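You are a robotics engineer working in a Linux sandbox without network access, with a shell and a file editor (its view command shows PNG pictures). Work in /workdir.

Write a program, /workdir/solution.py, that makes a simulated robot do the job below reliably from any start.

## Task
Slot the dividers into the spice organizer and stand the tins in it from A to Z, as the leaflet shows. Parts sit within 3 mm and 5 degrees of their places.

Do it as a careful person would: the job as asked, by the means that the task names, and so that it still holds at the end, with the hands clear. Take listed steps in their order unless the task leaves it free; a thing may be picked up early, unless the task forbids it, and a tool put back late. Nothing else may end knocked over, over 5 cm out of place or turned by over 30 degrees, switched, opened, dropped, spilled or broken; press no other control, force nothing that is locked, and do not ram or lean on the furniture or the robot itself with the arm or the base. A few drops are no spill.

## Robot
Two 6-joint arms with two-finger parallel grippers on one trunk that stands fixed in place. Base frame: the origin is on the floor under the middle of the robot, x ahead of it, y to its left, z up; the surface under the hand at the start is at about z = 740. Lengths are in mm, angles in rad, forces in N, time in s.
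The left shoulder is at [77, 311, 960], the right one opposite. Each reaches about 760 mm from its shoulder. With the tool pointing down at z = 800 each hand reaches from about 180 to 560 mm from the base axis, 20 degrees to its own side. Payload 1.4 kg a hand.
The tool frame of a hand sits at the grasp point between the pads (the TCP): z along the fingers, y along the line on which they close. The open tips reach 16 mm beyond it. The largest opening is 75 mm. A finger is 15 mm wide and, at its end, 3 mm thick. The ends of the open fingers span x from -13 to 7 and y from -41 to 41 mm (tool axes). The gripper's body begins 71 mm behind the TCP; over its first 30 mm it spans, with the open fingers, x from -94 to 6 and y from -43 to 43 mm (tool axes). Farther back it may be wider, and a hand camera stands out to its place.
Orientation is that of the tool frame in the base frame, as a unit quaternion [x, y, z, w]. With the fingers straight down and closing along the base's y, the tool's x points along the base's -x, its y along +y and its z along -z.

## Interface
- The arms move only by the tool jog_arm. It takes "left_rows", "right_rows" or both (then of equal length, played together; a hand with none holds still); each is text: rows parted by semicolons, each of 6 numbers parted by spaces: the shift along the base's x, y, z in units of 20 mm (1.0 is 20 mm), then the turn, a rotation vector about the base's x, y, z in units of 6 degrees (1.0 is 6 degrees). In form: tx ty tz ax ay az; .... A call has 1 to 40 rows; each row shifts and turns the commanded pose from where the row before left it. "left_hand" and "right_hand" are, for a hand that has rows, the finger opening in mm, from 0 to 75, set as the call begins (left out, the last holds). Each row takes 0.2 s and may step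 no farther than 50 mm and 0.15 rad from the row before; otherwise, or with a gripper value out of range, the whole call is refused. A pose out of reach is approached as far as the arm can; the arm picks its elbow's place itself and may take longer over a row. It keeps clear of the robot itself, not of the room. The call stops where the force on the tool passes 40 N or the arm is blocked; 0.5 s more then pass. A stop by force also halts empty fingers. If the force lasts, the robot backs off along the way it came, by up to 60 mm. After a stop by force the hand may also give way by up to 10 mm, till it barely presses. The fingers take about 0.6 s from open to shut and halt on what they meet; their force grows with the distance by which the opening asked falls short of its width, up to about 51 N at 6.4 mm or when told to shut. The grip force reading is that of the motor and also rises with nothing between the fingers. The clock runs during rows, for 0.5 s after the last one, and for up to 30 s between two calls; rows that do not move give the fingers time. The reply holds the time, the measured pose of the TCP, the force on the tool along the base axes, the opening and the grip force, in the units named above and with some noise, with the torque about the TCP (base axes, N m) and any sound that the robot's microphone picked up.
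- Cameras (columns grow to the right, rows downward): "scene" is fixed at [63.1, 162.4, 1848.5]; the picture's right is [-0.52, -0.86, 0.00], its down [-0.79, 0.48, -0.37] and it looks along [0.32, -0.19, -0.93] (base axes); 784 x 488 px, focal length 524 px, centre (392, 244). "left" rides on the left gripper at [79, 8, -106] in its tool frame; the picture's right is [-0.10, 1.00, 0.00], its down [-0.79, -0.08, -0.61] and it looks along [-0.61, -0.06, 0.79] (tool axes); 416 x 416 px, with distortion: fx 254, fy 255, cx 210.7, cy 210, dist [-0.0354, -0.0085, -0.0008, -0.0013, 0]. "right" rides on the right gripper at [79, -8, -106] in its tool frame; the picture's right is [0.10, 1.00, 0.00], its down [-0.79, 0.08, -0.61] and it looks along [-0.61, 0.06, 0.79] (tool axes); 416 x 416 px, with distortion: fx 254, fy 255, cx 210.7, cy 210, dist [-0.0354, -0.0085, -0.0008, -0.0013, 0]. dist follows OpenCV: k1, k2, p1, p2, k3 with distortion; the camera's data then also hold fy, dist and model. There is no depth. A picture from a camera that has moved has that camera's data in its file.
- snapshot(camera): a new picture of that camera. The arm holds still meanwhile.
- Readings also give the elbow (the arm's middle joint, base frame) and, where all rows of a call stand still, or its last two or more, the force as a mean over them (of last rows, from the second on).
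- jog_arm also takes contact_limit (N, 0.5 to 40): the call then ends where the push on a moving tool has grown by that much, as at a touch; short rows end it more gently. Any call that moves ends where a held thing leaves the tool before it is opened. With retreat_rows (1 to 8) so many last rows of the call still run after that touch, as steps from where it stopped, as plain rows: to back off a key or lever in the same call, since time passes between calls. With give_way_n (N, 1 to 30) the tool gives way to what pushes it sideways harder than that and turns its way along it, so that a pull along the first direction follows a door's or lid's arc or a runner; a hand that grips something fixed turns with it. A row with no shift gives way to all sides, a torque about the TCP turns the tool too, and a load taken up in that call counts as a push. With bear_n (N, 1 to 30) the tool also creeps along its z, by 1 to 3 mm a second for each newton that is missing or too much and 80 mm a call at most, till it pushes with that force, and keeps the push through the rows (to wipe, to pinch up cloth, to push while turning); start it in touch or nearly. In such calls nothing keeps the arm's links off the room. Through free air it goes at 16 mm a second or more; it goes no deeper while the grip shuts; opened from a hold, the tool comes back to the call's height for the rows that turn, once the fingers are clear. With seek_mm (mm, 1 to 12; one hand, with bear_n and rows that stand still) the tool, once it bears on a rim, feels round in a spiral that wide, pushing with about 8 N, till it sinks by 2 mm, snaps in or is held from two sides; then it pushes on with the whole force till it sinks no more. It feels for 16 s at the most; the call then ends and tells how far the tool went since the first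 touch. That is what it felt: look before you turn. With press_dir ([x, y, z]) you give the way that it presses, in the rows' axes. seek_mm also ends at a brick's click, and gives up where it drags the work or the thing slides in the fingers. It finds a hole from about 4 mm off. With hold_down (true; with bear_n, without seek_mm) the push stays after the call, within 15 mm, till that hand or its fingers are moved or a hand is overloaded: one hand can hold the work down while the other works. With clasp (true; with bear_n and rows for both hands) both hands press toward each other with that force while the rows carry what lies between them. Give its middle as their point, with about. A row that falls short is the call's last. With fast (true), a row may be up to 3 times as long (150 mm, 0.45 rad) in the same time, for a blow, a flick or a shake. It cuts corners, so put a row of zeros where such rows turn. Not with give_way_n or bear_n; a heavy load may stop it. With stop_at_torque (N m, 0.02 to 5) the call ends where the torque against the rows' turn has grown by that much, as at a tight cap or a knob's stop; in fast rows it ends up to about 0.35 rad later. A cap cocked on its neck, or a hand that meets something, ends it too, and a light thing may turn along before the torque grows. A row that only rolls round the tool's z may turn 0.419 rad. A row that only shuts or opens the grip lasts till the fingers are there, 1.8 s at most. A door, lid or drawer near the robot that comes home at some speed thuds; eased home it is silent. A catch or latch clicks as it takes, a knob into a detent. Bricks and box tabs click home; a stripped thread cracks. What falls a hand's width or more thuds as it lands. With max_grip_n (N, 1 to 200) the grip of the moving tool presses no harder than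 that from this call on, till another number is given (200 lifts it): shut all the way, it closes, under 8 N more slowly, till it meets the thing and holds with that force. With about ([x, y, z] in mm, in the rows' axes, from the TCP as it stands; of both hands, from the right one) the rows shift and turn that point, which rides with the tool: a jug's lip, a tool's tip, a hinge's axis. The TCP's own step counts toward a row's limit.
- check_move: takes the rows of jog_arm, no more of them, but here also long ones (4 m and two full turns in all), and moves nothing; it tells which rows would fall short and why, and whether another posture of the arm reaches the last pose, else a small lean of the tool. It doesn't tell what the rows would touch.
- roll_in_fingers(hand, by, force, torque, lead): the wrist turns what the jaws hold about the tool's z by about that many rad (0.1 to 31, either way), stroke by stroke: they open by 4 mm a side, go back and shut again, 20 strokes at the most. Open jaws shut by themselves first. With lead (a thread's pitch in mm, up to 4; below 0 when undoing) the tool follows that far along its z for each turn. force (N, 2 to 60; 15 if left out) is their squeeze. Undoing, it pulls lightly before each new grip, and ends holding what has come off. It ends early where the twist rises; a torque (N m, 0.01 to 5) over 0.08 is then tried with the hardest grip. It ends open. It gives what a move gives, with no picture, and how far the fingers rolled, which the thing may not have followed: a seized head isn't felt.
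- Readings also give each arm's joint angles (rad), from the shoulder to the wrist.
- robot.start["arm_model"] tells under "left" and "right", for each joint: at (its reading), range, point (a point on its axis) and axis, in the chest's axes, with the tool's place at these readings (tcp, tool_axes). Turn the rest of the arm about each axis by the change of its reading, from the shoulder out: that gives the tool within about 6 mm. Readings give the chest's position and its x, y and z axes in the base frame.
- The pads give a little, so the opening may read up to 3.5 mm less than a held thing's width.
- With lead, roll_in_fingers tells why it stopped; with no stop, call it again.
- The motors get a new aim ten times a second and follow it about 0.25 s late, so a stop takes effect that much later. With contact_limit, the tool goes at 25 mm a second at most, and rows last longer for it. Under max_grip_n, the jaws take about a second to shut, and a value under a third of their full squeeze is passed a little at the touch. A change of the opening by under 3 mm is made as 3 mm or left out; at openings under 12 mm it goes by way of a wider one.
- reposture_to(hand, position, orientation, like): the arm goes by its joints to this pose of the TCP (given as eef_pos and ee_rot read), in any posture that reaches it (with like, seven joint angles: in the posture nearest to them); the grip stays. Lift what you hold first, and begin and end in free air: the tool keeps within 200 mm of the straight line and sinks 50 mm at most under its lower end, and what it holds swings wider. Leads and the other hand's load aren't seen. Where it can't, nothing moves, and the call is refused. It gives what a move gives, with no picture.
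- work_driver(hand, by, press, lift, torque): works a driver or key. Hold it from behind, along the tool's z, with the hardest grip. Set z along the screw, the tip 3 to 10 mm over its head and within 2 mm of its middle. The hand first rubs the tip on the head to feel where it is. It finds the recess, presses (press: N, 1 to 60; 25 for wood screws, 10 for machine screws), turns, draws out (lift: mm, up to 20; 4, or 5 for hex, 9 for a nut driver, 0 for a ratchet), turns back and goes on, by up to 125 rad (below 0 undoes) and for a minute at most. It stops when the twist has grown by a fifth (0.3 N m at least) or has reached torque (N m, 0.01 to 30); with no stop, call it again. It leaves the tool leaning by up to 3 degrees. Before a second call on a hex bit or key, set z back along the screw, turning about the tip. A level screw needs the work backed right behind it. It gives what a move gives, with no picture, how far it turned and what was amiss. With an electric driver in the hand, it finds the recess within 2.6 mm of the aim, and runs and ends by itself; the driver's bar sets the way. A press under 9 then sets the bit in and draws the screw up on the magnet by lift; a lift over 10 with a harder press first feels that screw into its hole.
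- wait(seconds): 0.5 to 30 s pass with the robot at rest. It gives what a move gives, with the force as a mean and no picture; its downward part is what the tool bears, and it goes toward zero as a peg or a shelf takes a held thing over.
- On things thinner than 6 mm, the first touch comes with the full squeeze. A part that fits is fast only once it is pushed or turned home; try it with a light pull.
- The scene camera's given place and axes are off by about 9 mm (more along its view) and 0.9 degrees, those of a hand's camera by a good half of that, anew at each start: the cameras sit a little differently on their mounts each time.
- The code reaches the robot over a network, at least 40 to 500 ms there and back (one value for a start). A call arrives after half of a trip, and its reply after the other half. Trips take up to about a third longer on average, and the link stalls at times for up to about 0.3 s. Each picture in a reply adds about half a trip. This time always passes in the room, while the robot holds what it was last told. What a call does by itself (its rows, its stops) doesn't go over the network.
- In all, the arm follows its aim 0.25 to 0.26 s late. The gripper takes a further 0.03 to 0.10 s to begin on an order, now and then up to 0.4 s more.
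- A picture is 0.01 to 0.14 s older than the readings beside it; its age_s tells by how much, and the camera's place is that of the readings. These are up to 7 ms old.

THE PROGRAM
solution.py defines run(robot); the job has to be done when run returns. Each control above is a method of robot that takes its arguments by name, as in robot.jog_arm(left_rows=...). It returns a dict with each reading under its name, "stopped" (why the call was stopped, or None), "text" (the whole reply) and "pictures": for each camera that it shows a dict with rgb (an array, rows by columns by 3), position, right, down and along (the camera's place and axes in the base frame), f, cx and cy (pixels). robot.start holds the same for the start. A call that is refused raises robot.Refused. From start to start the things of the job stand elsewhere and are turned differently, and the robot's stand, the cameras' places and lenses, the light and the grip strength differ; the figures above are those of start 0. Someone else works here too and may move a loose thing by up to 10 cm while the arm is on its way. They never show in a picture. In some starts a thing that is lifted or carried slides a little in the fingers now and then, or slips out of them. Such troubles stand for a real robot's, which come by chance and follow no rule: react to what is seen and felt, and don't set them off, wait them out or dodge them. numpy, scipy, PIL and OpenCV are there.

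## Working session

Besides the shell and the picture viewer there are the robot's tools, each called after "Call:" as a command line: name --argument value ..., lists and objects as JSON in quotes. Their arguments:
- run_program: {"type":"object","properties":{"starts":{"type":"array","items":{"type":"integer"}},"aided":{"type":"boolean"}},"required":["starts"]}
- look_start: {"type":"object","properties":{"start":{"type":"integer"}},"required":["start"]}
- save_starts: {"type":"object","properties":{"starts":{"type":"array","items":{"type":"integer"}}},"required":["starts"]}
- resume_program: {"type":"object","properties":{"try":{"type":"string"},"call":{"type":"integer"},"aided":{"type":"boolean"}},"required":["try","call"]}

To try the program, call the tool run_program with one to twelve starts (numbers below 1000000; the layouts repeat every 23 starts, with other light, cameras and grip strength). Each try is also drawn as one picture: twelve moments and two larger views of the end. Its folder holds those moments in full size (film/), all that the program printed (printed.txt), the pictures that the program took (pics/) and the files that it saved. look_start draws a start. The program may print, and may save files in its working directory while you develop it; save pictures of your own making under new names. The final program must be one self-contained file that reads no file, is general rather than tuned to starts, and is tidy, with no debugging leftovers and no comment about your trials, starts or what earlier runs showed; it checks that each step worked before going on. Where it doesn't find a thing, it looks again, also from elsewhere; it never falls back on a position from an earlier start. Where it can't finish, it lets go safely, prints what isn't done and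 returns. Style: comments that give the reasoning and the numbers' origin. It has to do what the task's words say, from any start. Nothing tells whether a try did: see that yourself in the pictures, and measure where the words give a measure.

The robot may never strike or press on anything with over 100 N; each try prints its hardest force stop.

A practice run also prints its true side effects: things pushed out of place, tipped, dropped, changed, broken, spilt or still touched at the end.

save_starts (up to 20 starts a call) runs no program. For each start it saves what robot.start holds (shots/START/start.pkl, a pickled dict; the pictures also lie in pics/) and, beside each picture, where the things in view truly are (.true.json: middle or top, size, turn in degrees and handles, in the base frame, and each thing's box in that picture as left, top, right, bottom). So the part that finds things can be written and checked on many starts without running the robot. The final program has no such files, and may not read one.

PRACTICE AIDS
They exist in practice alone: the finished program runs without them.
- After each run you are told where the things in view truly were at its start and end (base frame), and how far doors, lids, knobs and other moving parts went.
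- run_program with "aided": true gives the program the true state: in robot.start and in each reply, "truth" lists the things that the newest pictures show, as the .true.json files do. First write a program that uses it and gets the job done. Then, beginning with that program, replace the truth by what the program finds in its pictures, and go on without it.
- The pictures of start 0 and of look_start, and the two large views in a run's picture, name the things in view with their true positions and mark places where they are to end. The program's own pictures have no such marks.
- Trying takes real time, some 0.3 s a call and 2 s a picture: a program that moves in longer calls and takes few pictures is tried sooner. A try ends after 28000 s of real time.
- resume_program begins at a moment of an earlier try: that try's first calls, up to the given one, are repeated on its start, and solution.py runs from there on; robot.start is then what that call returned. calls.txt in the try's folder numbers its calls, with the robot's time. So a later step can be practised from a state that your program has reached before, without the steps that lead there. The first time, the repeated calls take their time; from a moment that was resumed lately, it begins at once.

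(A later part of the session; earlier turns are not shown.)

View /workdir/v/s.png

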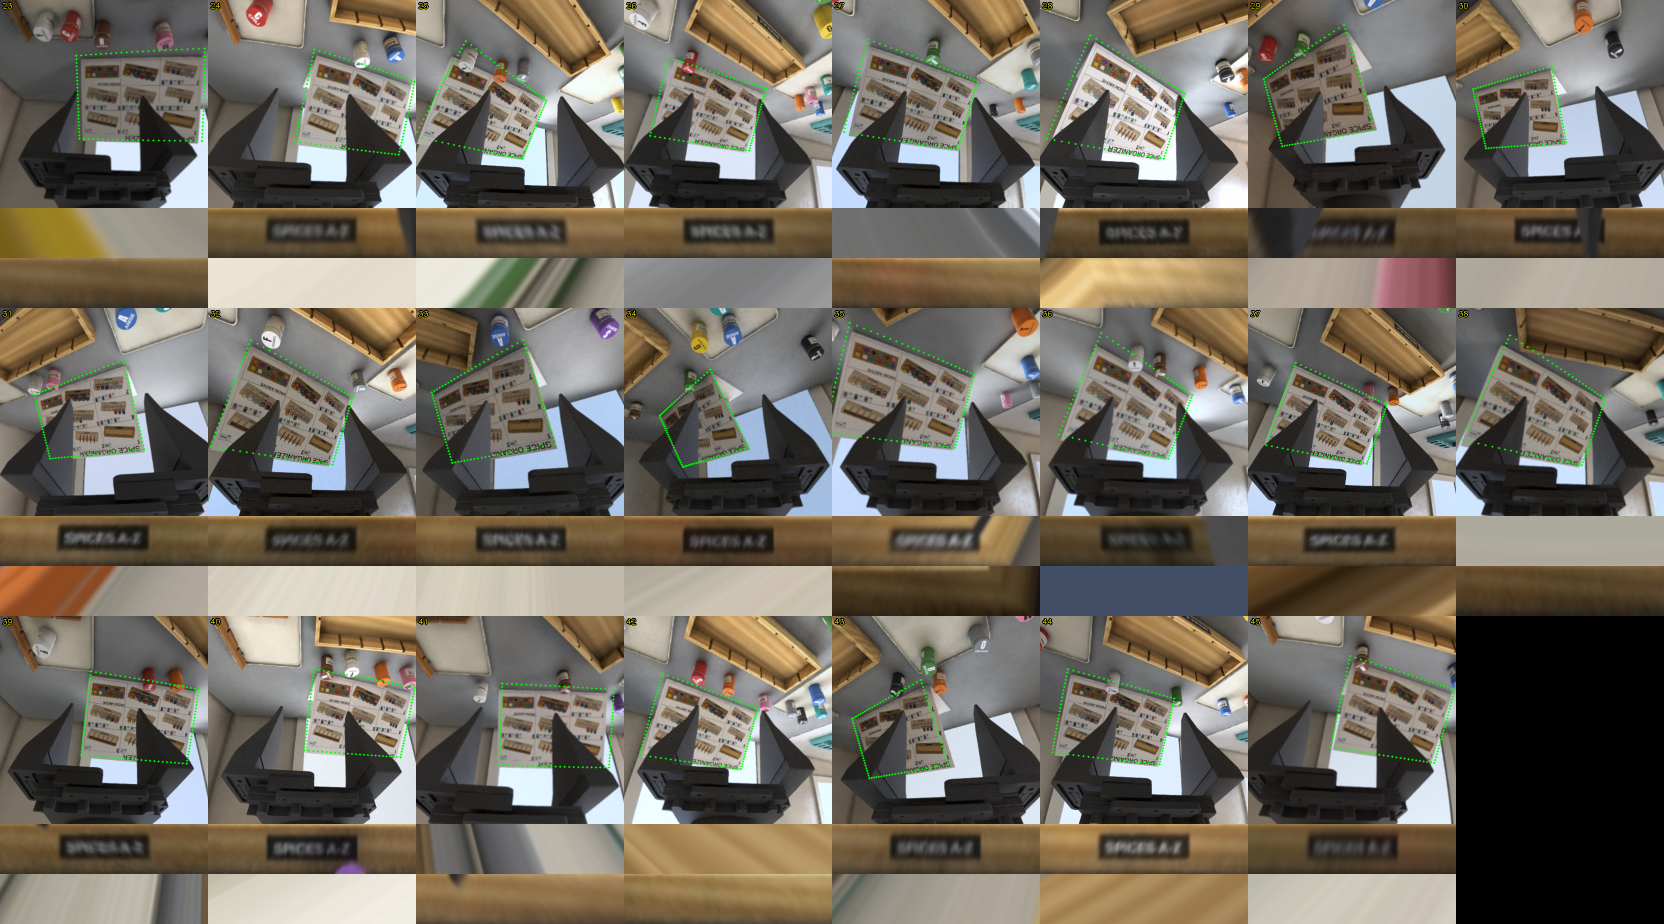

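```bash
cd /workdir && wc -l m/*.py x4.py dv.py && cat mk.sh lg.sh ed.py && cat m/a_head.py m/b_geom.py m/c_vision.py
```

```text
   37 m/a_head.py
  143 m/b_geom.py
  370 m/c_vision.py
  120 m/d_calib.py
  115 m/e_find.py
   57 m/e_misc.py
  122 m/e_tins.py
  137 m/f_plan.py
  176 m/g_motion.py
   85 m/h_take.py
  165 m/i_divider.py
   51 m/z_dev.py
   50 x4.py
   41 dv.py
 1669 total
#!/bin/bash
# mk.sh extra.py : development build
cd /workdir; cat m/[a-y]_*.py m/z_dev.py "$@" > solution.py
#!/bin/bash
# lg.sh RUN : condensed log
for d in /workdir/runs/$1*; do echo "== $d"; grep -E "PLAN|RESULT|TROUBLE|ends|watch|grasp|Error|!!" $d/log.txt | cut -c1-150; grep -E "reach|stop" $d/moves.txt | cut -c1-260 | head -8; tail -5 $d/printed.txt | cut -c1-200; done
def sub(f,a,b,n=1):
    f='/workdir/'+f;s=open(f).read(); assert a in s,(f,a); open(f,'w').write(s.replace(a,b,n))
"""Assemble the spice organizer: five short dividers, the long one, then twelve tins from A to Z.

The joint readings are several degrees off, so each arm first calibrates itself on the organizer.
After that every grasp and every placing is aimed from a close picture of the hand's own camera.
Lengths are in mm. Poses are 4 x 4 matrices; "world" is the robot's base frame.
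"""
from dataclasses import dataclass, field
from itertools import product

import cv2
import numpy as np
from scipy.ndimage import gaussian_filter1d, maximum_filter
from scipy.optimize import linear_sum_assignment
from scipy.spatial.transform import Rotation

DEG = np.pi / 180

# ---------------------------------------------------------------- the kit, as measured in pictures

TABLE_Z = 740.0                  # from the task; the calibration refines it
TRAY_FLOOR = 4.0                 # things on a tray stand this much higher

# The organizer's frame lies on the table: x along its length, the name plate on the -y wall.
BOX_HALF = np.array([171.8, 61.8])
BOX_RIM, BOX_FLOOR, BOX_FEET = 49.0, 8.8, 1.9
BOX_WALL, GROOVE_DEPTH, GROOVE_HALF = 5.0, 4.3, 2.8
CELL = 55.0                      # spacing of the grooves and of the cells
GROOVES = CELL * np.arange(-2, 3)

# A divider's frame lies at the middle of its lower edge, x along it.
SHORT_HALF, LONG_HALF, DIVIDER_HEIGHT, DIVIDER_HALF = 56.5, 166.5, 40.0, 2.5
NOTCH_HALF = 3.2

# A tin's frame lies at the middle of its foot.
TIN_RADIUS, TIN_HEIGHT = 20.0, 70.0

CRUISE_Z = TABLE_Z + BOX_FLOOR + TIN_HEIGHT + 20     # whatever travels stays above this height


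# ---------------------------------------------------------------- poses and the arm's kinematics

def pose(x=0.0, y=0.0, z=0.0):
    """A pure shift; arrays give a stack of poses."""
    x, y, z = np.broadcast_arrays(x, y, z)
    result = np.tile(np.eye(4), x.shape + (1, 1))
    result[..., :3, 3] = np.stack([x, y, z], -1)
    return result


def turn(axis, angle):
    """A turn about the axis "x", "y" or "z"; an array of angles gives a stack of poses."""
    i, j = {"x": (1, 2), "y": (2, 0), "z": (0, 1)}[axis]
    result = np.tile(np.eye(4), np.shape(angle) + (1, 1))
    result[..., i, i] = result[..., j, j] = np.cos(angle)
    result[..., j, i] = np.sin(angle)
    result[..., i, j] = -np.sin(angle)
    return result


def frame(rotation, position):
    result = np.eye(4)
    result[:3, :3], result[:3, 3] = rotation, position
    return result


def inverse(a):
    return frame(a[:3, :3].T, -a[:3, :3].T @ a[:3, 3])


def apply(a, points):
    """Points carried by a pose, or by each pose of a stack."""
    points = np.asarray(points, float)
    shift = a[..., :3, 3] if a.ndim == 2 else a[..., None, :3, 3]
    return points @ np.swapaxes(a[..., :3, :3], -1, -2) + shift


def from_twist(twist):
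    """The pose of a twist: a shift followed by a rotation vector."""
    return frame(Rotation.from_rotvec(twist[3:]).as_matrix(), twist[:3])


def to_twist(a):
    return np.r_[a[:3, 3], Rotation.from_matrix(a[:3, :3]).as_rotvec()]


def adjoint(a):
    """The matrix that rewrites a small twist from the frame a into its parent frame."""
    result = np.zeros((6, 6))
    result[:3, :3] = result[3:, 3:] = a[:3, :3]
    result[:3, 3:] = np.cross(a[:3, 3], a[:3, :3].T).T
    return result


def heading_of(a):
    return np.arctan2(a[1, 0], a[0, 0])


def levelled(a):
    """The same place and heading, standing upright."""
    return pose(*a[:3, 3]) @ turn("z", heading_of(a))


def wrapped(angle, period=2 * np.pi):
    return (angle + period / 2) % period - period / 2


FINGERS_DOWN = np.diag([-1.0, 1.0, -1.0, 1.0])


def hand_pose(position, yaw, lean):
    """A tool pose whose fingers point down and lean towards yaw; the camera trails behind."""
    return pose(*np.moveaxis(np.asarray(position, float), -1, 0)) @ turn("z", yaw) @ turn("y", -lean) @ FINGERS_DOWN


def yaw_of(tool):
    return np.arctan2(-tool[0, 1], tool[1, 1])


# Link lengths and joint ranges as robot.start["arm_model"] gives them, with the joints counted from
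# an upright upper arm, a level forearm and fingers straight down.
SIDE = {"left": 1, "right": -1}
SHOULDER_OFFSET, UPPER_ARM, FOREARM, WRIST = 20.0, 264.0, (245.0, 60.0), 74.0
WRIST_TO_TOOL = pose(-44.0, 0.0, -166.3) @ FINGERS_DOWN
JOINT_AXES = "zyyyxz"
JOINT_LOW = np.array([-2.5, -1.536, -1.25, -3.107, -1.535, -2.059])     # the elbow stays a little bent
JOINT_HIGH = np.array([2.5, 2.059, 1.483, -0.035, 1.535, 2.059])


def shoulder(hand):
    return np.array([60.0, 300.0 * SIDE[hand], 960.0])


def joint_frames(hand, joints):
    """The frame of each of the six joints."""
    links = (shoulder(hand), (SHOULDER_OFFSET, 0, 0), (0, 0, UPPER_ARM), (FOREARM[0], 0, FOREARM[1]),
             (0, 0, -WRIST), (0, 0, 0))
    frames, current = [], np.eye(4)
    for link, axis, angle in zip(links, JOINT_AXES, np.moveaxis(joints, -1, 0)):
        current = current @ pose(*link) @ turn(axis, angle)
        frames.append(current)
    return frames


def forward(hand, joints):
    return joint_frames(hand, joints)[-1] @ WRIST_TO_TOOL


def joints_for(hand, tool):
    """Joint angles for a tool pose or a stack of them; NaN where it is too far."""
    wrist = tool @ inverse(WRIST_TO_TOOL)
    x, y, z = np.moveaxis(wrist[..., :3, 3] - shoulder(hand), -1, 0)
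    swing = np.arctan2(y, x)
    rest = turn("z", -swing) @ wrist
    pitch = np.arctan2(rest[..., 0, 2], rest[..., 2, 2])
    out = np.hypot(x, y) + WRIST * np.sin(pitch) - SHOULDER_OFFSET
    up = z + WRIST * np.cos(pitch)
    forearm = np.hypot(*FOREARM)
    cosine = (out ** 2 + up ** 2 - UPPER_ARM ** 2 - forearm ** 2) / (2 * UPPER_ARM * forearm)
    bend = np.arccos(np.where(np.abs(cosine) <= 1, cosine, np.nan))
    lift = np.arctan2(out, up) - np.arctan2(forearm * np.sin(bend), UPPER_ARM + forearm * np.cos(bend))
    elbow = bend - np.arctan2(*FOREARM)
    return np.stack([swing, lift, elbow, pitch - lift - elbow, -np.arcsin(np.clip(rest[..., 1, 2], -1, 1)),
                     np.arctan2(rest[..., 1, 0], rest[..., 1, 1])], -1)


def joint_room(joints):
    """How far (rad) the joint nearest to its limit is from it; negative if out of range."""
    return np.nan_to_num(np.minimum(joints - JOINT_LOW, JOINT_HIGH - joints), nan=-1.0).min(-1)


def gravity_torques(frames):
    """The weight's torque (N m) on each joint, from rough masses (kg) and centres of the links."""
    links = ((1, 1.2, (0, 0, 132)), (2, 1.0, (120, 0, 55)), (3, 0.45, (0, 0, -55)), (4, 0.35, (0, 0, -10)),
             (5, 0.7, (-5, 0, -80)))
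    torques = np.zeros(6)
    for joint, (at, axis) in enumerate(zip(frames, JOINT_AXES)):
        arm = sum(mass * (apply(frames[link], centre) - at[:3, 3]) for link, mass, centre in links if link >= joint)
        direction = at[:3, "xyz".index(axis)]
        torques[joint] = 9.81e-3 * (arm[0] * direction[1] - arm[1] * direction[0])
    return torques


# ---------------------------------------------------------------- pictures and edge fitting

def nominal_mount(hand):
    """The camera's pose in the tool frame, as the task gives it."""
    s = SIDE[hand]
    axes = [[-0.0971 * s, -0.787, -0.6092], [0.9953, -0.077 * s, -0.0592 * s], [0, -0.6121, 0.7908]]
    return frame(Rotation.from_matrix(axes).as_matrix(), [79.4, 7.75 * s, -106.3])


# Corners of a finger in the tool frame, y counted outward from its pad, measured in the hand's own
# pictures: the pad's tip, the outer edge that faces the camera, and the pad's far edge.
FINGER_TIP = np.array([[3.7, 0.2, 16.1], [-6.2, 0.0, 15.4]])
FINGER_OUTER = np.array([[5.5, 2.2, 16.0], [5.1, 7.5, -11.2], [5.7, 22.9, -49.4], [12.0, 18.8, -59.9]])
FINGER_INNER = np.array([[-6.2, 0.0, 15.4], [-21.9, 0.1, -3.0], [-40.4, 1.5, -23.1], [-55.5, 2.5, -40.2]])
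FINGER_ROOT = np.array([[6.0, 0.0, -71.0], [6.0, 24.0, -71.0], [-80.0, 0.0, -71.0], [-70.0, 24.0, -71.0]])
FINGER_CORNERS = np.vstack([FINGER_TIP, FINGER_OUTER, FINGER_INNER, FINGER_ROOT])


def on_finger(points, opening, side):
    return (points + [0, opening / 2, 0]) * [1, side, 1]


def corners_of(low, high):
    return np.array(list(product(*zip(low, high))), float)


class Picture:
    """A picture of a hand's camera, with the joint readings and the opening it was taken at."""

    def __init__(self, arm, data, opening):
        self.arm, self.opening = arm, opening
        self.raw = cv2.GaussianBlur(np.asarray(data["rgb"], np.float32), (0, 0), 0.5)
        self.focal = np.array([data["f"], data.get("fy", data["f"])])
        self.centre = np.array([data["cx"], data["cy"]]) - 0.3      # fits best with pixels counted from 0
        self.lens = data.get("dist", [0.0] * 5)
        axes = Rotation.from_matrix(np.transpose([data["right"], data["down"], data["along"]])).as_matrix()
        self.joints = joints_for(arm.hand, frame(axes, data["position"]) @ inverse(nominal_mount(arm.hand)))
        self.develop()

    def develop(self):
        """Work out all that depends on the arm's calibration."""
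        self.rgb = self.raw * self.arm.white.astype(np.float32)
        self.tool = self.arm.tool_at(self.joints)
        self.camera = self.tool @ self.arm.mount
        self.covered = np.zeros(self.raw.shape[:2], np.uint8)
        self.cover_hand(self.tool, self.opening)

    def cover_part(self, shape, place):
        self.cover(place, corners_of((*-shape.half, 0), (*shape.half, shape.height)))

    def cover_hand(self, tool, opening, sides=(1, -1)):
        for side in sides:
            self.cover(tool, on_finger(FINGER_CORNERS, opening, side))
        self.cover(tool, corners_of((-94, -47, -90), (9, 47, -63)))

    def cover(self, place, corners):
        """Leave out the pixels behind a convex solid with these corners in its own frame."""
        pixels = self.project(apply(inverse(self.camera) @ place, corners))
        hull = cv2.convexHull(np.round(pixels).astype(np.int32))
        cv2.fillConvexPoly(self.covered, hull, 1)
        cv2.polylines(self.covered, [hull], True, 1, 6)

    def project(self, points):
        """Pixels of points in the camera's frame."""
        depth = np.maximum(points[..., 2], 1.0)
        x, y = points[..., 0] / depth, points[..., 1] / depth
        k1, k2, p1, p2, k3 = self.lens
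        r = np.minimum(x * x + y * y, 2.0)       # beyond the picture's corner the polynomial folds back
        gain = 1 + r * (k1 + r * (k2 + r * k3))
        bent = np.stack([x * gain + 2 * p1 * x * y + p2 * (r + 2 * x * x),
                         y * gain + p1 * (r + 2 * y * y) + 2 * p2 * x * y], -1)
        return bent * self.focal + self.centre

    def pixels_of(self, points):
        """Pixels of points in the world; those behind the camera land far outside."""
        local = apply(inverse(self.camera), points)
        return np.where(local[..., 2:] > 20, self.project(local), -1000.0)

    def on_level(self, pixels, z):
        """The points at this height that the pixels show; very far ones for pixels that look past that level."""
        rays = np.concatenate([(pixels - self.centre) / self.focal, np.ones_like(pixels[..., :1])], -1)
        for _ in range(3):
            rays[..., :2] += (pixels - self.project(100 * rays)) / self.focal
        rays = rays @ self.camera[:3, :3].T
        return self.camera[:3, 3] + rays * (z - self.camera[2, 3]) / np.minimum(rays[..., 2:], -0.01)

    def sample(self, pixels, image=None, outside=None):
        """Interpolated values at an array of pixels with two leading axes."""
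        border = cv2.BORDER_REPLICATE if outside is None else cv2.BORDER_CONSTANT
        return cv2.remap(self.rgb if image is None else image, pixels.astype(np.float32), None, cv2.INTER_LINEAR,
                         borderMode=border, borderValue=outside or 0)

    def shows(self, pixels, border=3):
        """Which pixels lie in the picture and beside the gripper."""
        height, width = self.covered.shape
        column, row = np.moveaxis(np.clip(pixels, -1, width + height).astype(int), -1, 0)
        inside = (column >= border) & (row >= border) & (column < width - border) & (row < height - border)
        return inside & (self.covered[row * inside, column * inside] == 0)


def hidden_by(blocks, eye, points):
    """Which points lie behind one of the axis-aligned blocks, each given as (low corner, high corner)."""
    if len(blocks) == 0:
        return np.zeros(len(points), bool)
    blocks, sight = np.asarray(blocks, float), (eye - points + 1e-9)[:, None]
    low = (blocks[:, 0] + 0.05 - points[:, None]) / sight
    high = (blocks[:, 1] - 0.05 - points[:, None]) / sight
    enter, leave = np.minimum(low, high).max(2), np.maximum(low, high).min(2)
    return ((leave > np.maximum(enter, 0)) & (enter < 1)).any(1)


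def along_lines(lines, step, margin=1.2):
    """Edge samples (point, direction, way to the thing's own side) on lines (start, end, that way)."""
    samples = []
    for start, end, inward in lines:
        span = np.subtract(end, start, dtype=float)
        length = np.linalg.norm(span)
        for at in np.linspace(margin, length - margin, max(2, int((length - 2 * margin) / step) + 1)):
            samples.append([start + span * at / length, span / length, inward])
    return np.array(samples, float)


def steps_in(profiles):
    """The change over two pixels, along profiles that are sampled every half pixel."""
    return profiles[:, 4:] - profiles[:, :-4]


def brightness_of(profiles):
    return profiles.mean((1, 2))[:, None] + 15


@dataclass
class Fit:
    pose: np.ndarray             # of the thing, in the camera's frame
    information: np.ndarray      # of a twist in the thing's frame, for edge errors of one pixel
    support: float               # how many edge samples were found where the pose has them
    share: float                 # the same as a share of those that should be seen


def scan_edges(picture, where, shape, reach):
    """For the shape's visible edges: the edge strength across each, and how a twist moves each in the picture."""
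    edges = shape.edges(inverse(where)[:3, 3])
    points = apply(where, edges[:, 0])
    pixels = picture.project(points)
    along, inward = (picture.project(apply(where, edges[:, 0] + 0.5 * edges[:, k])) - pixels for k in (1, 2))
    length = np.linalg.norm(along, axis=1)
    keep = picture.shows(pixels) & (points[:, 2] > 20) & (length > 0.08)
    offsets = np.arange(-reach - 1, reach + 1.01, 0.5)
    if not keep.any():
        return offsets[2:-2], np.zeros((0, len(offsets) - 4)), np.zeros((0, 6))
    points, pixels, along = points[keep], pixels[keep], along[keep] / length[keep, None]
    normals = along[:, ::-1] * [-1, 1]
    normals *= np.sign((inward[keep] * normals).sum(1))[:, None]
    lines = pixels[:, None] + offsets[:, None] * normals[:, None]
    profiles = sum(picture.sample(lines + k * along[:, None]) for k in (-1, 0, 1)) / 3
    strength = shape.strength(profiles) * picture.shows(lines[:, 2:-2], border=1)
    slope = normals * picture.focal / points[:, 2:]
    slope = np.c_[slope, -(slope * points[:, :2]).sum(1) / points[:, 2]] @ where[:3, :3]
    return offsets[2:-2], strength, np.c_[slope, np.cross(edges[keep, 0], slope)]


def search_edges(picture, where, shape, spread, reach=26, tries=1200):
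    """The random twist from the spread that lays the shape best on edges, by narrowing draws."""
    offsets, strength, motion = scan_edges(picture, where, shape, reach)
    random = np.random.default_rng(0)
    draws = random.normal(size=(tries, spread.shape[1]))
    for blur in (4, 3, 2, 1.5, 1):
        smooth = gaussian_filter1d(np.minimum(strength, 1.5), 2 * blur, axis=1, mode="constant") * blur
        at = np.clip(np.rint(2 * (draws @ (motion @ spread).T + reach)).astype(int), 0, len(offsets) - 1)
        score = smooth[np.arange(len(smooth)), at].sum(1) - 0.3 * (draws ** 2).sum(1)
        best = draws[np.argsort(-score)[:40]]
        scatter = random.normal(size=(tries, 40)) @ (best - best.mean(0)) / np.sqrt(80)
        draws = np.vstack([best, best[random.integers(0, 40, tries)] + scatter])
    return best[0]


def fit_edges(picture, guess, shape, spread, search=False, reaches=(6, 4, 3, 2, 2)):
    """Lay a shape on the picture's edges. The columns of spread are the twists of one standard deviation."""
    state = search_edges(picture, guess, shape, spread) if search else np.zeros(spread.shape[1])
    for reach in reaches:
        offsets, strength, motion = scan_edges(picture, guess @ from_twist(spread @ state), shape, reach)
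        before, middle, after = strength[:, :-2], strength[:, 1:-1], strength[:, 2:]
        peaks = middle * ((middle > before) & (middle >= after))
        pick = np.arange(len(peaks)), (peaks * np.exp(-(offsets[1:-1] / reach) ** 2)).argmax(1)
        curve = np.minimum(before[pick] - 2 * middle[pick] + after[pick], -1e-6)
        found = offsets[1:-1][pick[1]] + np.clip(0.25 * (before[pick] - after[pick]) / curve, -0.5, 0.5)
        trust, slopes, step = np.minimum(peaks[pick], 1) ** 2, motion @ spread, np.zeros_like(state)
        for k in range(8):
            weights = trust / (1 + ((found - slopes @ step) / max(0.5 * reach * 0.75 ** k, 0.6)) ** 2) ** 2
            step = np.linalg.solve(slopes.T @ (slopes * weights[:, None]) + np.eye(len(state)),
                                   slopes.T @ (weights * found) - state)
        state = state + step
    return Fit(guess @ from_twist(spread @ state), motion.T @ (motion * weights[:, None]), weights.sum(),
               weights.sum() / max(len(weights), 1))


def spread_of(shift, turn_degrees):
    return np.diag(np.r_[np.broadcast_to(shift, 3), np.broadcast_to(turn_degrees, 3) * DEG])


def colour_ratios(rgb):
    """log(red / green) and log(green / blue): they tell a colour whatever its shading."""
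    logs = np.log(np.asarray(rgb, np.float32) + 6)
    return logs[..., :2] - logs[..., 1:]


# ---------------------------------------------------------------- the shapes that are fitted

class FingerShape:
    """The outline of both fingers in the tool frame."""

    def __init__(self, opening):
        lines = []
        for side in (1, -1):
            for outline, inward in ((FINGER_OUTER[:3], (0, -side, 0)), (FINGER_INNER, (0, side, 0)),
                                    (FINGER_TIP, (0, 0, -1))):
                corners = on_finger(outline, opening, side)
                lines += [(a, b, inward) for a, b in zip(corners, corners[1:])]
        self.samples = along_lines(lines, 2.8)

    def edges(self, eye):
        return self.samples

    @staticmethod
    def strength(profiles):
        return np.maximum(-steps_in(profiles.mean(2)), 0) / brightness_of(profiles) / 0.2


class BoxShape:
    """The organizer's rim, grooves and foot; contents are blocks that may hide them."""

    def __init__(self, contents=()):
        self.blocks, lines = [((*-BOX_HALF, BOX_FEET), (*BOX_HALF, BOX_FLOOR)), *contents], []
        for (low, high), axis in product(contents, (0, 1)):
            if high[axis] - low[axis] < 3 * DIVIDER_HALF:        # a divider: its upper edges count too
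                inward = np.eye(3)[axis]
                start, across = np.r_[low[:2], high[2]], inward * (high - low)
                lines += [(start, high - across, inward), (start + across, high, -inward)]
        for axis, side in product((0, 1), (1, -1)):
            def at(along, out, z):
                return np.array([along, side * out, z] if axis else [side * out, along, z])

            def block(a, b):
                return np.minimum(a, b), np.maximum(a, b)

            outer, end = BOX_HALF[axis], BOX_HALF[1 - axis]
            back, inner = outer - BOX_WALL, outer - BOX_WALL - GROOVE_DEPTH
            self.blocks.append(block(at(-end, back, BOX_FEET), at(end, outer, BOX_RIM)))
            lines += [(at(-end, outer, BOX_RIM), at(end, outer, BOX_RIM), at(0, -1, 0)),
                      (at(-end, outer, BOX_FEET), at(end, outer, BOX_FEET), (0, 0, 1))]
            grooves = GROOVES if axis else np.zeros(1)
            corner = end - BOX_WALL - GROOVE_DEPTH
            for a, b in zip([-corner, *grooves + GROOVE_HALF], [*grooves - GROOVE_HALF, corner]):
                self.blocks.append(block(at(a, inner, BOX_FEET), at(b, back + 1, BOX_RIM)))
                lines.append((at(a, inner, BOX_RIM), at(b, inner, BOX_RIM), at(0, 1, 0)))
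            for groove, way in product(grooves, (1, -1)):
                lip = at(groove + way * GROOVE_HALF, inner, BOX_RIM)
                lines += [(lip, lip + at(0, GROOVE_DEPTH, 0), at(way, 0, 0)), (lip, lip - [0, 0, 36], at(way, 0, 0))]
        for x, y in product((1, -1), (1, -1)):
            lines.append(((*BOX_HALF * [x, y], BOX_FEET), (*BOX_HALF * [x, y], BOX_RIM), (-x, -y, 0)))
        self.samples = along_lines(lines, 4.0)

    def edges(self, eye):
        return self.samples[~hidden_by(self.blocks, eye, self.samples[:, 0])]

    @staticmethod
    def strength(profiles):
        """Wood is redder than what lies around it, and its lit faces more so than its shaded ones."""
        return np.maximum(steps_in(profiles[..., 0] - 0.75 * profiles[..., 2]), 0) / brightness_of(profiles) / 0.2


class DividerShape:
    """A divider's upper face and its outline: short ones are notched from above, the long one from below."""
    height, rounding = DIVIDER_HEIGHT, 0.0

    def __init__(self, long):
        half = LONG_HALF if long else SHORT_HALF
        self.half = np.array([half, DIVIDER_HALF])
        notches = GROOVES if long else np.zeros(1)
        pieces = list(zip([-half, *notches + NOTCH_HALF], [*notches - NOTCH_HALF, half]))
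        middle, top, t = DIVIDER_HEIGHT / 2, DIVIDER_HEIGHT, DIVIDER_HALF
        spans = [(a, b, 0, middle) if long else (a, b, middle, top) for a, b in pieces]
        spans.append((-half, half, middle, top) if long else (-half, half, 0, middle))
        self.blocks = [((a, -t, low), (b, t, high)) for a, b, low, high in spans]
        self.core = np.array([(x, 0, z) for a, b in pieces for x in np.arange(a + 5, b - 4, 5) for z in (15, 25, 35)])
        upper, upper_ends, outline = [], [], []
        for (a, b), s in product([(-half, half)] if long else pieces, (1, -1)):
            upper += [((a, s * t, top), (b, s * t, top), (0, -s, 0))]
            upper_ends += [((b if s > 0 else a, -t, top), (b if s > 0 else a, t, top), (-s, 0, 0))]
        for (a, b), s in product(pieces if long else [(-half, half)], (1, -1)):
            outline += [((a, s * t, 0), (b, s * t, 0), (0, -s, 1))]
        for e, s in product((1, -1), (1, -1)):
            outline += [((e * half, s * t, 0), (e * half, s * t, top), (-e, -s, 0))]
            outline += [((x + e * NOTCH_HALF, s * t, 0 if long else middle),
                         (x + e * NOTCH_HALF, s * t, middle if long else top), (e, -s, 0)) for x in notches]
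        lower_ends = [((e * half, -t, 0), (e * half, t, 0), (-e, 0, 1)) for e in (1, -1)]
        # Seen end on, only the short edges tell the place along its length, so they are sampled closely.
        self.upper = np.vstack([along_lines(upper, 3.0), along_lines(upper_ends, 0.4)])
        self.outline = np.vstack([along_lines(outline, 3.0), along_lines(lower_ends, 0.4)])

    def edges(self, eye):
        # An edge is part of the outline where just one of its two faces is turned to the eye.
        facing = ((eye - self.outline[:, 0]) * self.outline[:, 2] < 0).sum(1)
        samples = np.vstack([self.upper, self.outline[facing == 1]])
        return samples[~hidden_by(self.blocks, eye, samples[:, 0])]

    @staticmethod
    def strength(profiles):
        """The dividers' wood has more red for its green than the tray, the fingers or the organizer.
        Between its own faces, and before other dividers, only the brightness changes."""
        redder = np.maximum(steps_in(profiles[..., 0] - 1.3 * profiles[..., 1]), 0) / 0.12
        return (redder + np.abs(steps_in(profiles.mean(2))) / 0.4) / brightness_of(profiles)

    @staticmethod
    def likeness(rgb):
        """Red wood: the first colour ratio is 0.36 and the second 0.43; the organizer has 0.24 and 0.44 or more."""
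        first, second = np.moveaxis(colour_ratios(rgb), -1, 0)
        return np.clip((first - 0.4 * second - 0.08) / 0.06, 0, 1) * np.clip((second - 0.6 * first) / 0.08, 0, 1)


def ring(radius, z, angles):
    return np.stack(np.broadcast_arrays(radius * np.cos(angles), radius * np.sin(angles), z), -1)


class TinShape:
    """A tin's lid and its outline."""
    half, height, rounding = np.full(2, TIN_RADIUS), TIN_HEIGHT, TIN_RADIUS
    RADIUS = TIN_RADIUS - 0.3            # the edges are rounded off a little
    ROUND = np.arange(0, 360, 10) * DEG

    def edges(self, eye):
        toward, angles = np.arctan2(eye[1], eye[0]), self.ROUND
        grazing = np.arccos(min(1, self.RADIUS / np.hypot(*eye[:2])))
        near = np.abs(wrapped(angles - toward)) < grazing
        samples = []
        for z, chosen, seen in ((TIN_HEIGHT, angles, eye[2] > TIN_HEIGHT), (0.0, angles[near], eye[2] > 0)):
            chosen = chosen if seen else np.setdiff1d(angles, angles[near]) if z == 0 else angles[near]
            samples.append(np.stack([ring(self.RADIUS, z, chosen), ring(1, 0, chosen + np.pi / 2), ring(-1, 0, chosen)], 1))
        for angle in (toward - grazing, toward + grazing) if grazing else ():
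            samples.append([[ring(self.RADIUS, z, angle), (0, 0, 1), ring(-1, 0, angle)] for z in np.arange(4, 68, 5.0)])
        return np.vstack(samples)

    @staticmethod
    def strength(profiles):
        """Tins come in all colours, so any change counts."""
        return np.linalg.norm(steps_in(profiles), axis=2) / brightness_of(profiles) / 0.25


class LeafletShape:
    """An A3 sheet that leans back on a stand. Its frame lies at the middle of its lower edge, x into the stand."""
    HALF, HEIGHT, LEAN = 210.0, 297.0, turn("y", 30 * DEG)
    strength = staticmethod(TinShape.strength)

    def edges(self, eye):
        left, up = np.array([0, self.HALF, 0]), self.HEIGHT * self.LEAN[:3, 2]
        return along_lines([(-left, left, up), (left, left + up, -left), (-left, up - left, left)], 8.0)


class HeldDividerShape:
    """What the hand's own camera sees of a held divider: the part on its side of the fingers."""
    strength = staticmethod(DividerShape.strength)

    def __init__(self, shape, grip_x):
        self.shape, self.grip_x = shape, grip_x

    def edges(self, eye):
        samples = self.shape.edges(eye)
        return samples[samples[:, 0, 0] > self.grip_x + 12]
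```

```bash
cd /workdir && cat m/d_calib.py m/e_find.py m/e_misc.py
```

```text
# ---------------------------------------------------------------- calibration of an arm

class Calibration:
    """Where the tool and its camera truly are for given joint readings.

    The unknowns: an offset of each joint, the sag of four joints under load, the camera's seat on
    its mount, the arm's height over the table, and the organizer's place (x, y, heading).
    """
    OFFSETS, SAG, SEAT, HEIGHT, BOX = slice(0, 6), slice(6, 10), slice(10, 16), 16, slice(17, 20)
    PRIOR = np.r_[np.array([1, 1, 1, 3, 3, 3]) * DEG, np.array([0.15, 0.15, 0.6, 0.6]) * DEG,
                  3, 3, 6, np.full(3, 0.5 * DEG), 5, 40, 40, 8 * DEG]
    JOINT_PLAY = 0.08 * DEG      # what the model leaves unexplained from one pose to the next

    def __init__(self, hand):
        self.hand = hand
        self.values, self.covariance = np.zeros(len(self.PRIOR)), np.diag(self.PRIOR ** 2)
        self.base = np.eye(4)            # lines this arm's world up with the other arm's
        self.white = np.ones(3)
        self.finger_fit, self.box_guess, self.box_fits = None, np.eye(4), []

    @property
    def mount(self):
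        return nominal_mount(self.hand) @ from_twist(self.values[self.SEAT])

    @property
    def root(self):
        return self.base @ pose(z=self.values[self.HEIGHT])

    @property
    def box(self):
        x, y, heading = self.values[self.BOX]
        return self.base @ self.box_guess @ pose(x, y) @ turn("z", heading)

    def joint_errors(self, joints):
        torques = gravity_torques(joint_frames(self.hand, joints))
        return self.values[self.OFFSETS] + np.r_[0, self.values[self.SAG], 0] * torques

    def tool_at(self, joints):
        return self.root @ forward(self.hand, joints + self.joint_errors(joints))

    def joints_for(self, tool):
        """The joint readings at which the tool truly has this pose (or stack of poses)."""
        true = joints_for(self.hand, inverse(self.root) @ tool)
        if true.ndim > 1:        # near enough for a check of reach
            return true - self.values[self.OFFSETS]
        return true - self.joint_errors(true - self.joint_errors(true))

    def sensitivity(self, joints, thing):
        """How the unknowns, and single joints, shift the camera against a thing, as twists in the thing's frame."""
        frames = joint_frames(self.hand, joints + self.joint_errors(joints))
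        seen = inverse(thing) @ self.root
        by_joint = np.transpose([adjoint(seen @ at)[:, 3 + "xyz".index(axis)] for at, axis in zip(frames, JOINT_AXES)])
        by_seat = adjoint(seen @ frames[-1] @ WRIST_TO_TOOL @ self.mount)
        by_box = -np.eye(6)[:, [0, 1, 5]]
        return np.c_[by_joint, (by_joint * gravity_torques(frames))[:, 1:5], by_seat, np.eye(6)[:, 2], by_box], by_joint

    def box_spread(self, joints):
        """How far the organizer may appear from where it is expected, in the form that fit_edges takes."""
        slopes, _ = self.sensitivity(joints, self.box)
        return np.linalg.cholesky(slopes @ self.covariance @ slopes.T + spread_of(1.5, 0.4) ** 2)

    def solve(self):
        """Robust least squares over the fit of the fingers and all fits of the organizer."""
        for _ in range(6):
            terms = []
            if self.finger_fit is not None:
                slopes = np.zeros((6, len(self.values)))
                slopes[:, self.SEAT] = adjoint(self.mount)
                terms.append((to_twist(self.mount @ self.finger_fit.pose), slopes, self.finger_fit,
                              spread_of(0.3, 0.2) ** 2))
            for joints, fit in self.box_fits:
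                slopes, by_joint = self.sensitivity(joints, self.box)
                error = to_twist(inverse(self.box) @ self.tool_at(joints) @ self.mount @ fit.pose)
                terms.append((error, slopes, fit, by_joint @ by_joint.T * self.JOINT_PLAY ** 2))
            normal, pull = np.diag(self.PRIOR ** -2.0), -self.values / self.PRIOR ** 2
            for error, slopes, fit, floor in terms:
                noise = np.linalg.inv(fit.information + np.linalg.inv(spread_of(50, 20) ** 2)) + floor
                doubt = error @ np.linalg.solve(noise + slopes @ self.covariance @ slopes.T, error)
                weight = np.linalg.inv(noise) / max(1, doubt / 25)
                normal += slopes.T @ weight @ slopes
                pull -= slopes.T @ weight @ error
            self.covariance = np.linalg.inv(normal)
            self.values = self.values + self.covariance @ pull

    def learn_white(self, pictures):
        """The table is grey and fills most of the work area, so its median colour gives the cast."""
        x, y = np.meshgrid(np.arange(250, 800, 10), np.arange(-650, 450, 10))
        colours = []
        for picture in pictures:
            pixels = picture.pixels_of(np.stack([x, y, np.full(x.shape, TABLE_Z)], -1))
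            colours.append(picture.sample(pixels, picture.raw)[picture.shows(pixels)])
        ratios = colour_ratios(np.vstack(colours))
        cast = np.median(ratios, 0)
        for width in (0.2, 0.12, 0.08):
            cast = np.median(ratios[np.linalg.norm(ratios - cast, axis=1) < width], 0)
        self.white = np.exp([-cast[0], 0, cast[1]])

    def learn_fingers(self, pictures):
        """In the mean of several pictures only the fingers stay sharp; they show the camera's seat."""
        mean = pictures[0]
        mean.rgb, mean.covered = np.mean([p.rgb for p in pictures], 0), np.zeros_like(mean.covered)
        guess = inverse(nominal_mount(self.hand))
        spread = adjoint(inverse(guess)) @ np.diag(self.PRIOR[self.SEAT])
        fit = fit_edges(mean, guess, FingerShape(mean.opening), spread, search=True)
        if fit.share > 0.4:
            self.finger_fit = fit
            self.solve()

    def learn_box(self, picture):
        """Add a picture of the empty organizer; tells whether it was found near its expected place."""
        picture.develop()
        fit = fit_edges(picture, inverse(picture.camera) @ self.box, EMPTY_BOX, self.box_spread(picture.joints),
                        search=True, reaches=(10, 6, 4, 3, 2, 2))
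        if fit.support < 90 or fit.share < 0.33:
            return False
        self.box_fits.append((picture.joints, fit))
        self.solve()
        return True


# ---------------------------------------------------------------- finding things

EMPTY_BOX, TIN_SHAPE, LEAFLET_SHAPE = BoxShape(), TinShape(), LeafletShape()
SHORT_SHAPE, LONG_SHAPE = DividerShape(long=False), DividerShape(long=True)
MAP_X, MAP_Y = (165.0, 900.0), (-850.0, 560.0)      # the part of the table that is searched


def on_table(points):
    x, y = points[..., 0], points[..., 1]
    return (x > MAP_X[0]) & (x < MAP_X[1]) & (y > MAP_Y[0]) & (y < MAP_Y[1])


def table_grid(step, z):
    x, y = np.meshgrid(np.arange(*MAP_X, step), np.arange(*MAP_Y, step), indexing="ij")
    return np.stack([x, y, np.full(x.shape, z)], -1)


def locate(picture, guess, shape, spread, search=True):
    """The pose near the guess at which the shape lies on the picture's edges, and the fit."""
    fit = fit_edges(picture, inverse(picture.camera) @ guess, shape, spread, search)
    say('   fit', type(shape).__name__, getattr(picture, 'index', ''), round(fit.share, 2), round(fit.support), tw(inverse(guess) @ picture.camera @ fit.pose))
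    return picture.camera @ fit.pose, fit


def refined(pictures, guess, shape, spread):
    """The upright pose near the guess on which the three pictures that show the shape best agree."""
    def shown(picture):
        eye = apply(inverse(guess), picture.camera[:3, 3])
        return picture.shows(picture.pixels_of(apply(guess, shape.edges(eye)[:, 0]))).sum() / np.linalg.norm(eye)

    found = [locate(picture, guess, shape, spread)[0] for picture in sorted(pictures, key=shown)[-3:]]
    return levelled(guess @ from_twist(np.median([to_twist(inverse(guess) @ place) for place in found], 0)))


def colours_at(picture, points):
    pixels = picture.pixels_of(np.reshape(points, (1, -1, 3)))
    return picture.sample(pixels)[picture.shows(pixels)]


def likeness(rgb, ratios, widths):
    """1 for the colour with these ratios, falling to 0 for others."""
    return np.exp(-0.5 * (((colour_ratios(rgb) - ratios) / widths) ** 2).sum(-1))


BOX_WOOD = (0.24, 0.62)      # its colour ratios


def guess_box(picture):
    """The place where the organizer's outline best fits yellow wood in this picture, and its score."""
    step = 6.0
    grid = table_grid(step, TABLE_Z + 0.7 * BOX_RIM)
    pixels = picture.pixels_of(grid)
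    wood = np.minimum(2 * likeness(picture.sample(pixels), BOX_WOOD, (0.11, 0.2)), 1)
    votes = ((wood - 0.4) * picture.shows(pixels)).astype(np.float32)
    around = np.stack(np.meshgrid(*[np.arange(-40, 41) * step] * 2, indexing="ij"), -1)
    best = (0.0, None)
    for heading in np.arange(0, 180, 4) * DEG:
        outside = (np.abs(around @ turn("z", heading)[:2, :2]) - BOX_HALF).max(-1)
        outline = (outside < 4) - 0.7 * ((outside > 10) & (outside < 34))
        score = cv2.filter2D(votes, -1, outline.astype(np.float32), borderType=cv2.BORDER_CONSTANT)
        at = np.unravel_index(score.argmax(), score.shape)
        if score[at] > best[0]:
            best = (score[at], pose(*grid[at][:2], TABLE_Z) @ turn("z", heading))
    return best


def carved(pictures, maps, grid):
    """High where the maps of all pictures that show a point of the grid are high there."""
    total, count = np.zeros(grid.shape[:2], np.float32), np.zeros(grid.shape[:2], np.float32)
    for picture, image in zip(pictures, maps):
        pixels = picture.pixels_of(grid)
        weight = picture.shows(pixels) * (300 / np.linalg.norm(grid - picture.camera[:3, 3], axis=-1)) ** 4
        total += weight * np.log(picture.sample(pixels, image) + 0.1)
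        count += weight
    return (np.exp(total / (count + 1e-6)) - 0.1).clip(0) * (count > 0.05)


def bar_scores(image, step, half_length, half_width, flank):
    """For each point of a map the best match with a bar that has empty flanks, and that bar's heading."""
    size = int((half_length + 2 * flank) / step) + 1
    around = np.stack(np.meshgrid(*[np.arange(-size, size + 1) * step] * 2, indexing="ij"), -1)
    best, headings = np.zeros(image.shape, np.float32), np.zeros(image.shape)
    for heading in np.arange(0, np.pi, min(5 / half_length, 0.06)):
        along, across = np.moveaxis(np.abs(around @ turn("z", heading)[:2, :2]), -1, 0)
        core = np.clip(half_width + step / 2 - across, 0, step) * (along < half_length)
        ends = (across < half_width + step / 2) & (along > half_length + 2) & (along < half_length + 2 * flank)
        sides = (np.abs(across - half_width - flank) < flank / 2) & (along < half_length)
        left = around @ turn("z", heading)[:2, 1] > 0
        bars = [core / core.sum() - 2 * sides * half / sides.sum() - 0.3 * ends / ends.sum() for half in (left, ~left)]
        score = np.minimum(*[cv2.filter2D(image, -1, np.float32(bar), borderType=cv2.BORDER_CONSTANT) for bar in bars])
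        headings[score > best] = heading
        best = np.maximum(best, score)
    return best, headings


def find_dividers(pictures):
    """For the long and for the short shape, the poses of those that stand upright, the clearest first."""
    step, foot = 2.5, TABLE_Z + TRAY_FLOOR
    maps = [SHORT_SHAPE.likeness(picture.rgb).astype(np.float32) for picture in pictures]
    # Only where a divider stands is there red wood at every height.
    grids = [table_grid(step, foot + z) for z in (14, 26, 38)]
    wood = np.prod([carved(pictures, maps, grid) for grid in grids], 0) ** (1 / 2)
    found = {}
    for shape, most in ((LONG_SHAPE, 1), (SHORT_SHAPE, len(GROOVES))):
        score, headings = bar_scores(wood, step, shape.half[0], DIVIDER_HALF, 10.0)
        found[shape] = []
        while len(found[shape]) < most and score.max() > 0.1:
            at = np.unravel_index(score.argmax(), score.shape)
            found[shape].append(pose(*grids[0][at][:2], foot) @ turn("z", headings[at]))
            say('  bar', round(score[at], 2), grids[0][at], round(headings[at] / DEG))
            near = (np.abs(apply(inverse(found[shape][-1]), grids[0])[..., :2]) < shape.half + [15, 14]).all(-1)
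            score[near] = wood[near] = 0
    return found


def detail_of(picture):
    """From 0 where the picture is plain to 1 on edges and print."""
    grey = cv2.GaussianBlur(np.log(picture.rgb.mean(2) + 15), (0, 0), 0.7)
    return np.clip(np.abs(grey - cv2.GaussianBlur(grey, (0, 0), 1.5)) / 0.02 - 0.3, 0, 1)


def find_leaflet(pictures):
    """The pose at which the sheet covers most print and leaves least outside, by narrowing random draws."""
    prints = [cv2.GaussianBlur(detail_of(picture), (0, 0), 2.5) - 0.2 for picture in pictures]
    half, heights = LeafletShape.HALF, np.linspace(20, LeafletShape.HEIGHT - 45, 7)
    across = np.linspace(12 - half, half - 12, 12)
    sheet, beside = list(product([0], across, heights)), list(product([0], (half + 25, -half - 25), heights))
    points = np.vstack([apply(LeafletShape.LEAN, sheet + beside), [(-35, y, 0) for y in across]])
    signs = np.where(np.arange(len(points)) < len(sheet), 1, -1)
    random = np.random.default_rng(0)
    draws = random.uniform((450, -500, -0.7), (1000, 400, 0.7), (2000, 3))
    for _ in range(6):
        spots, score = apply(pose(*draws.T[:2], TABLE_Z) @ turn("z", draws[:, 2]), points), 0
        for picture, printed in zip(pictures, prints):
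            pixels = picture.pixels_of(spots)
            score += (picture.sample(pixels, printed) * picture.shows(pixels)) @ signs
        best = draws[np.argsort(-score)[:25]]
        draws = np.vstack([best, best[random.integers(0, 25, 400)] + random.normal(size=(400, 3)) * best.std(0) / 2])
    guess = pose(*best[0, :2], TABLE_Z) @ turn("z", best[0, 2])
    return refined(pictures, guess, LEAFLET_SHAPE, spread_of((12, 12, 0.1), (0.1, 0.1, 3)))


def plate_side(pictures, box):
    """The organizer's pose, turned round if need be so that its name plate is on the -y wall.

    The plate is black and 88 x 23 mm. Of the two long walls only one may be in view: then the plate
    is on that one, or else on the other.
    """
    vote = 0.0
    for picture, side in product(pictures, (-1, 1)):
        eye = apply(inverse(box), picture.camera[:3, 3]) - [0, side * BOX_HALF[1], BOX_RIM / 2]
        plate, wall = (colours_at(picture, apply(box, list(product(xs, [side * BOX_HALF[1]], (21, 27, 33)))))
                       for xs in (np.arange(-40, 41, 5), np.r_[-100:-54:5, 55:101:5]))
        if side * eye[1] > 0.25 * np.linalg.norm(eye) and len(plate) > 40 and len(wall) > 25:
            # Wood has much more red than blue, and the plate has none.
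            warmth = [np.percentile(colour_ratios(colours).sum(1), 70) for colours in (plate, wall)]
            vote += side * np.clip(1 - 2 * warmth[0] / max(warmth[1], 0.3), -1, 1) * side * eye[1] / np.linalg.norm(eye) ** 3
    say('plate', vote * 1e5)
    return box @ turn("z", np.pi) if vote > 0 else box


def plain_table(pictures):
    """The points of a grid on which the table or a tray is bare, and how far each is from anything else."""
    step = 5.0
    # Beyond the table's edge lies a wooden floor.
    maps = [np.float32((cv2.dilate(detail_of(picture), np.ones((3, 3))) < 0.5) & (colour_ratios(picture.rgb)[..., 0] < 0.15))
            for picture in pictures]
    grid = table_grid(step, TABLE_Z + TRAY_FLOOR / 2)
    bare = np.pad(np.uint8(carved(pictures, maps, grid) > 0.4), 1)
    return grid, step * cv2.distanceTransform(bare, cv2.DIST_L2, 5)[1:-1, 1:-1]
```

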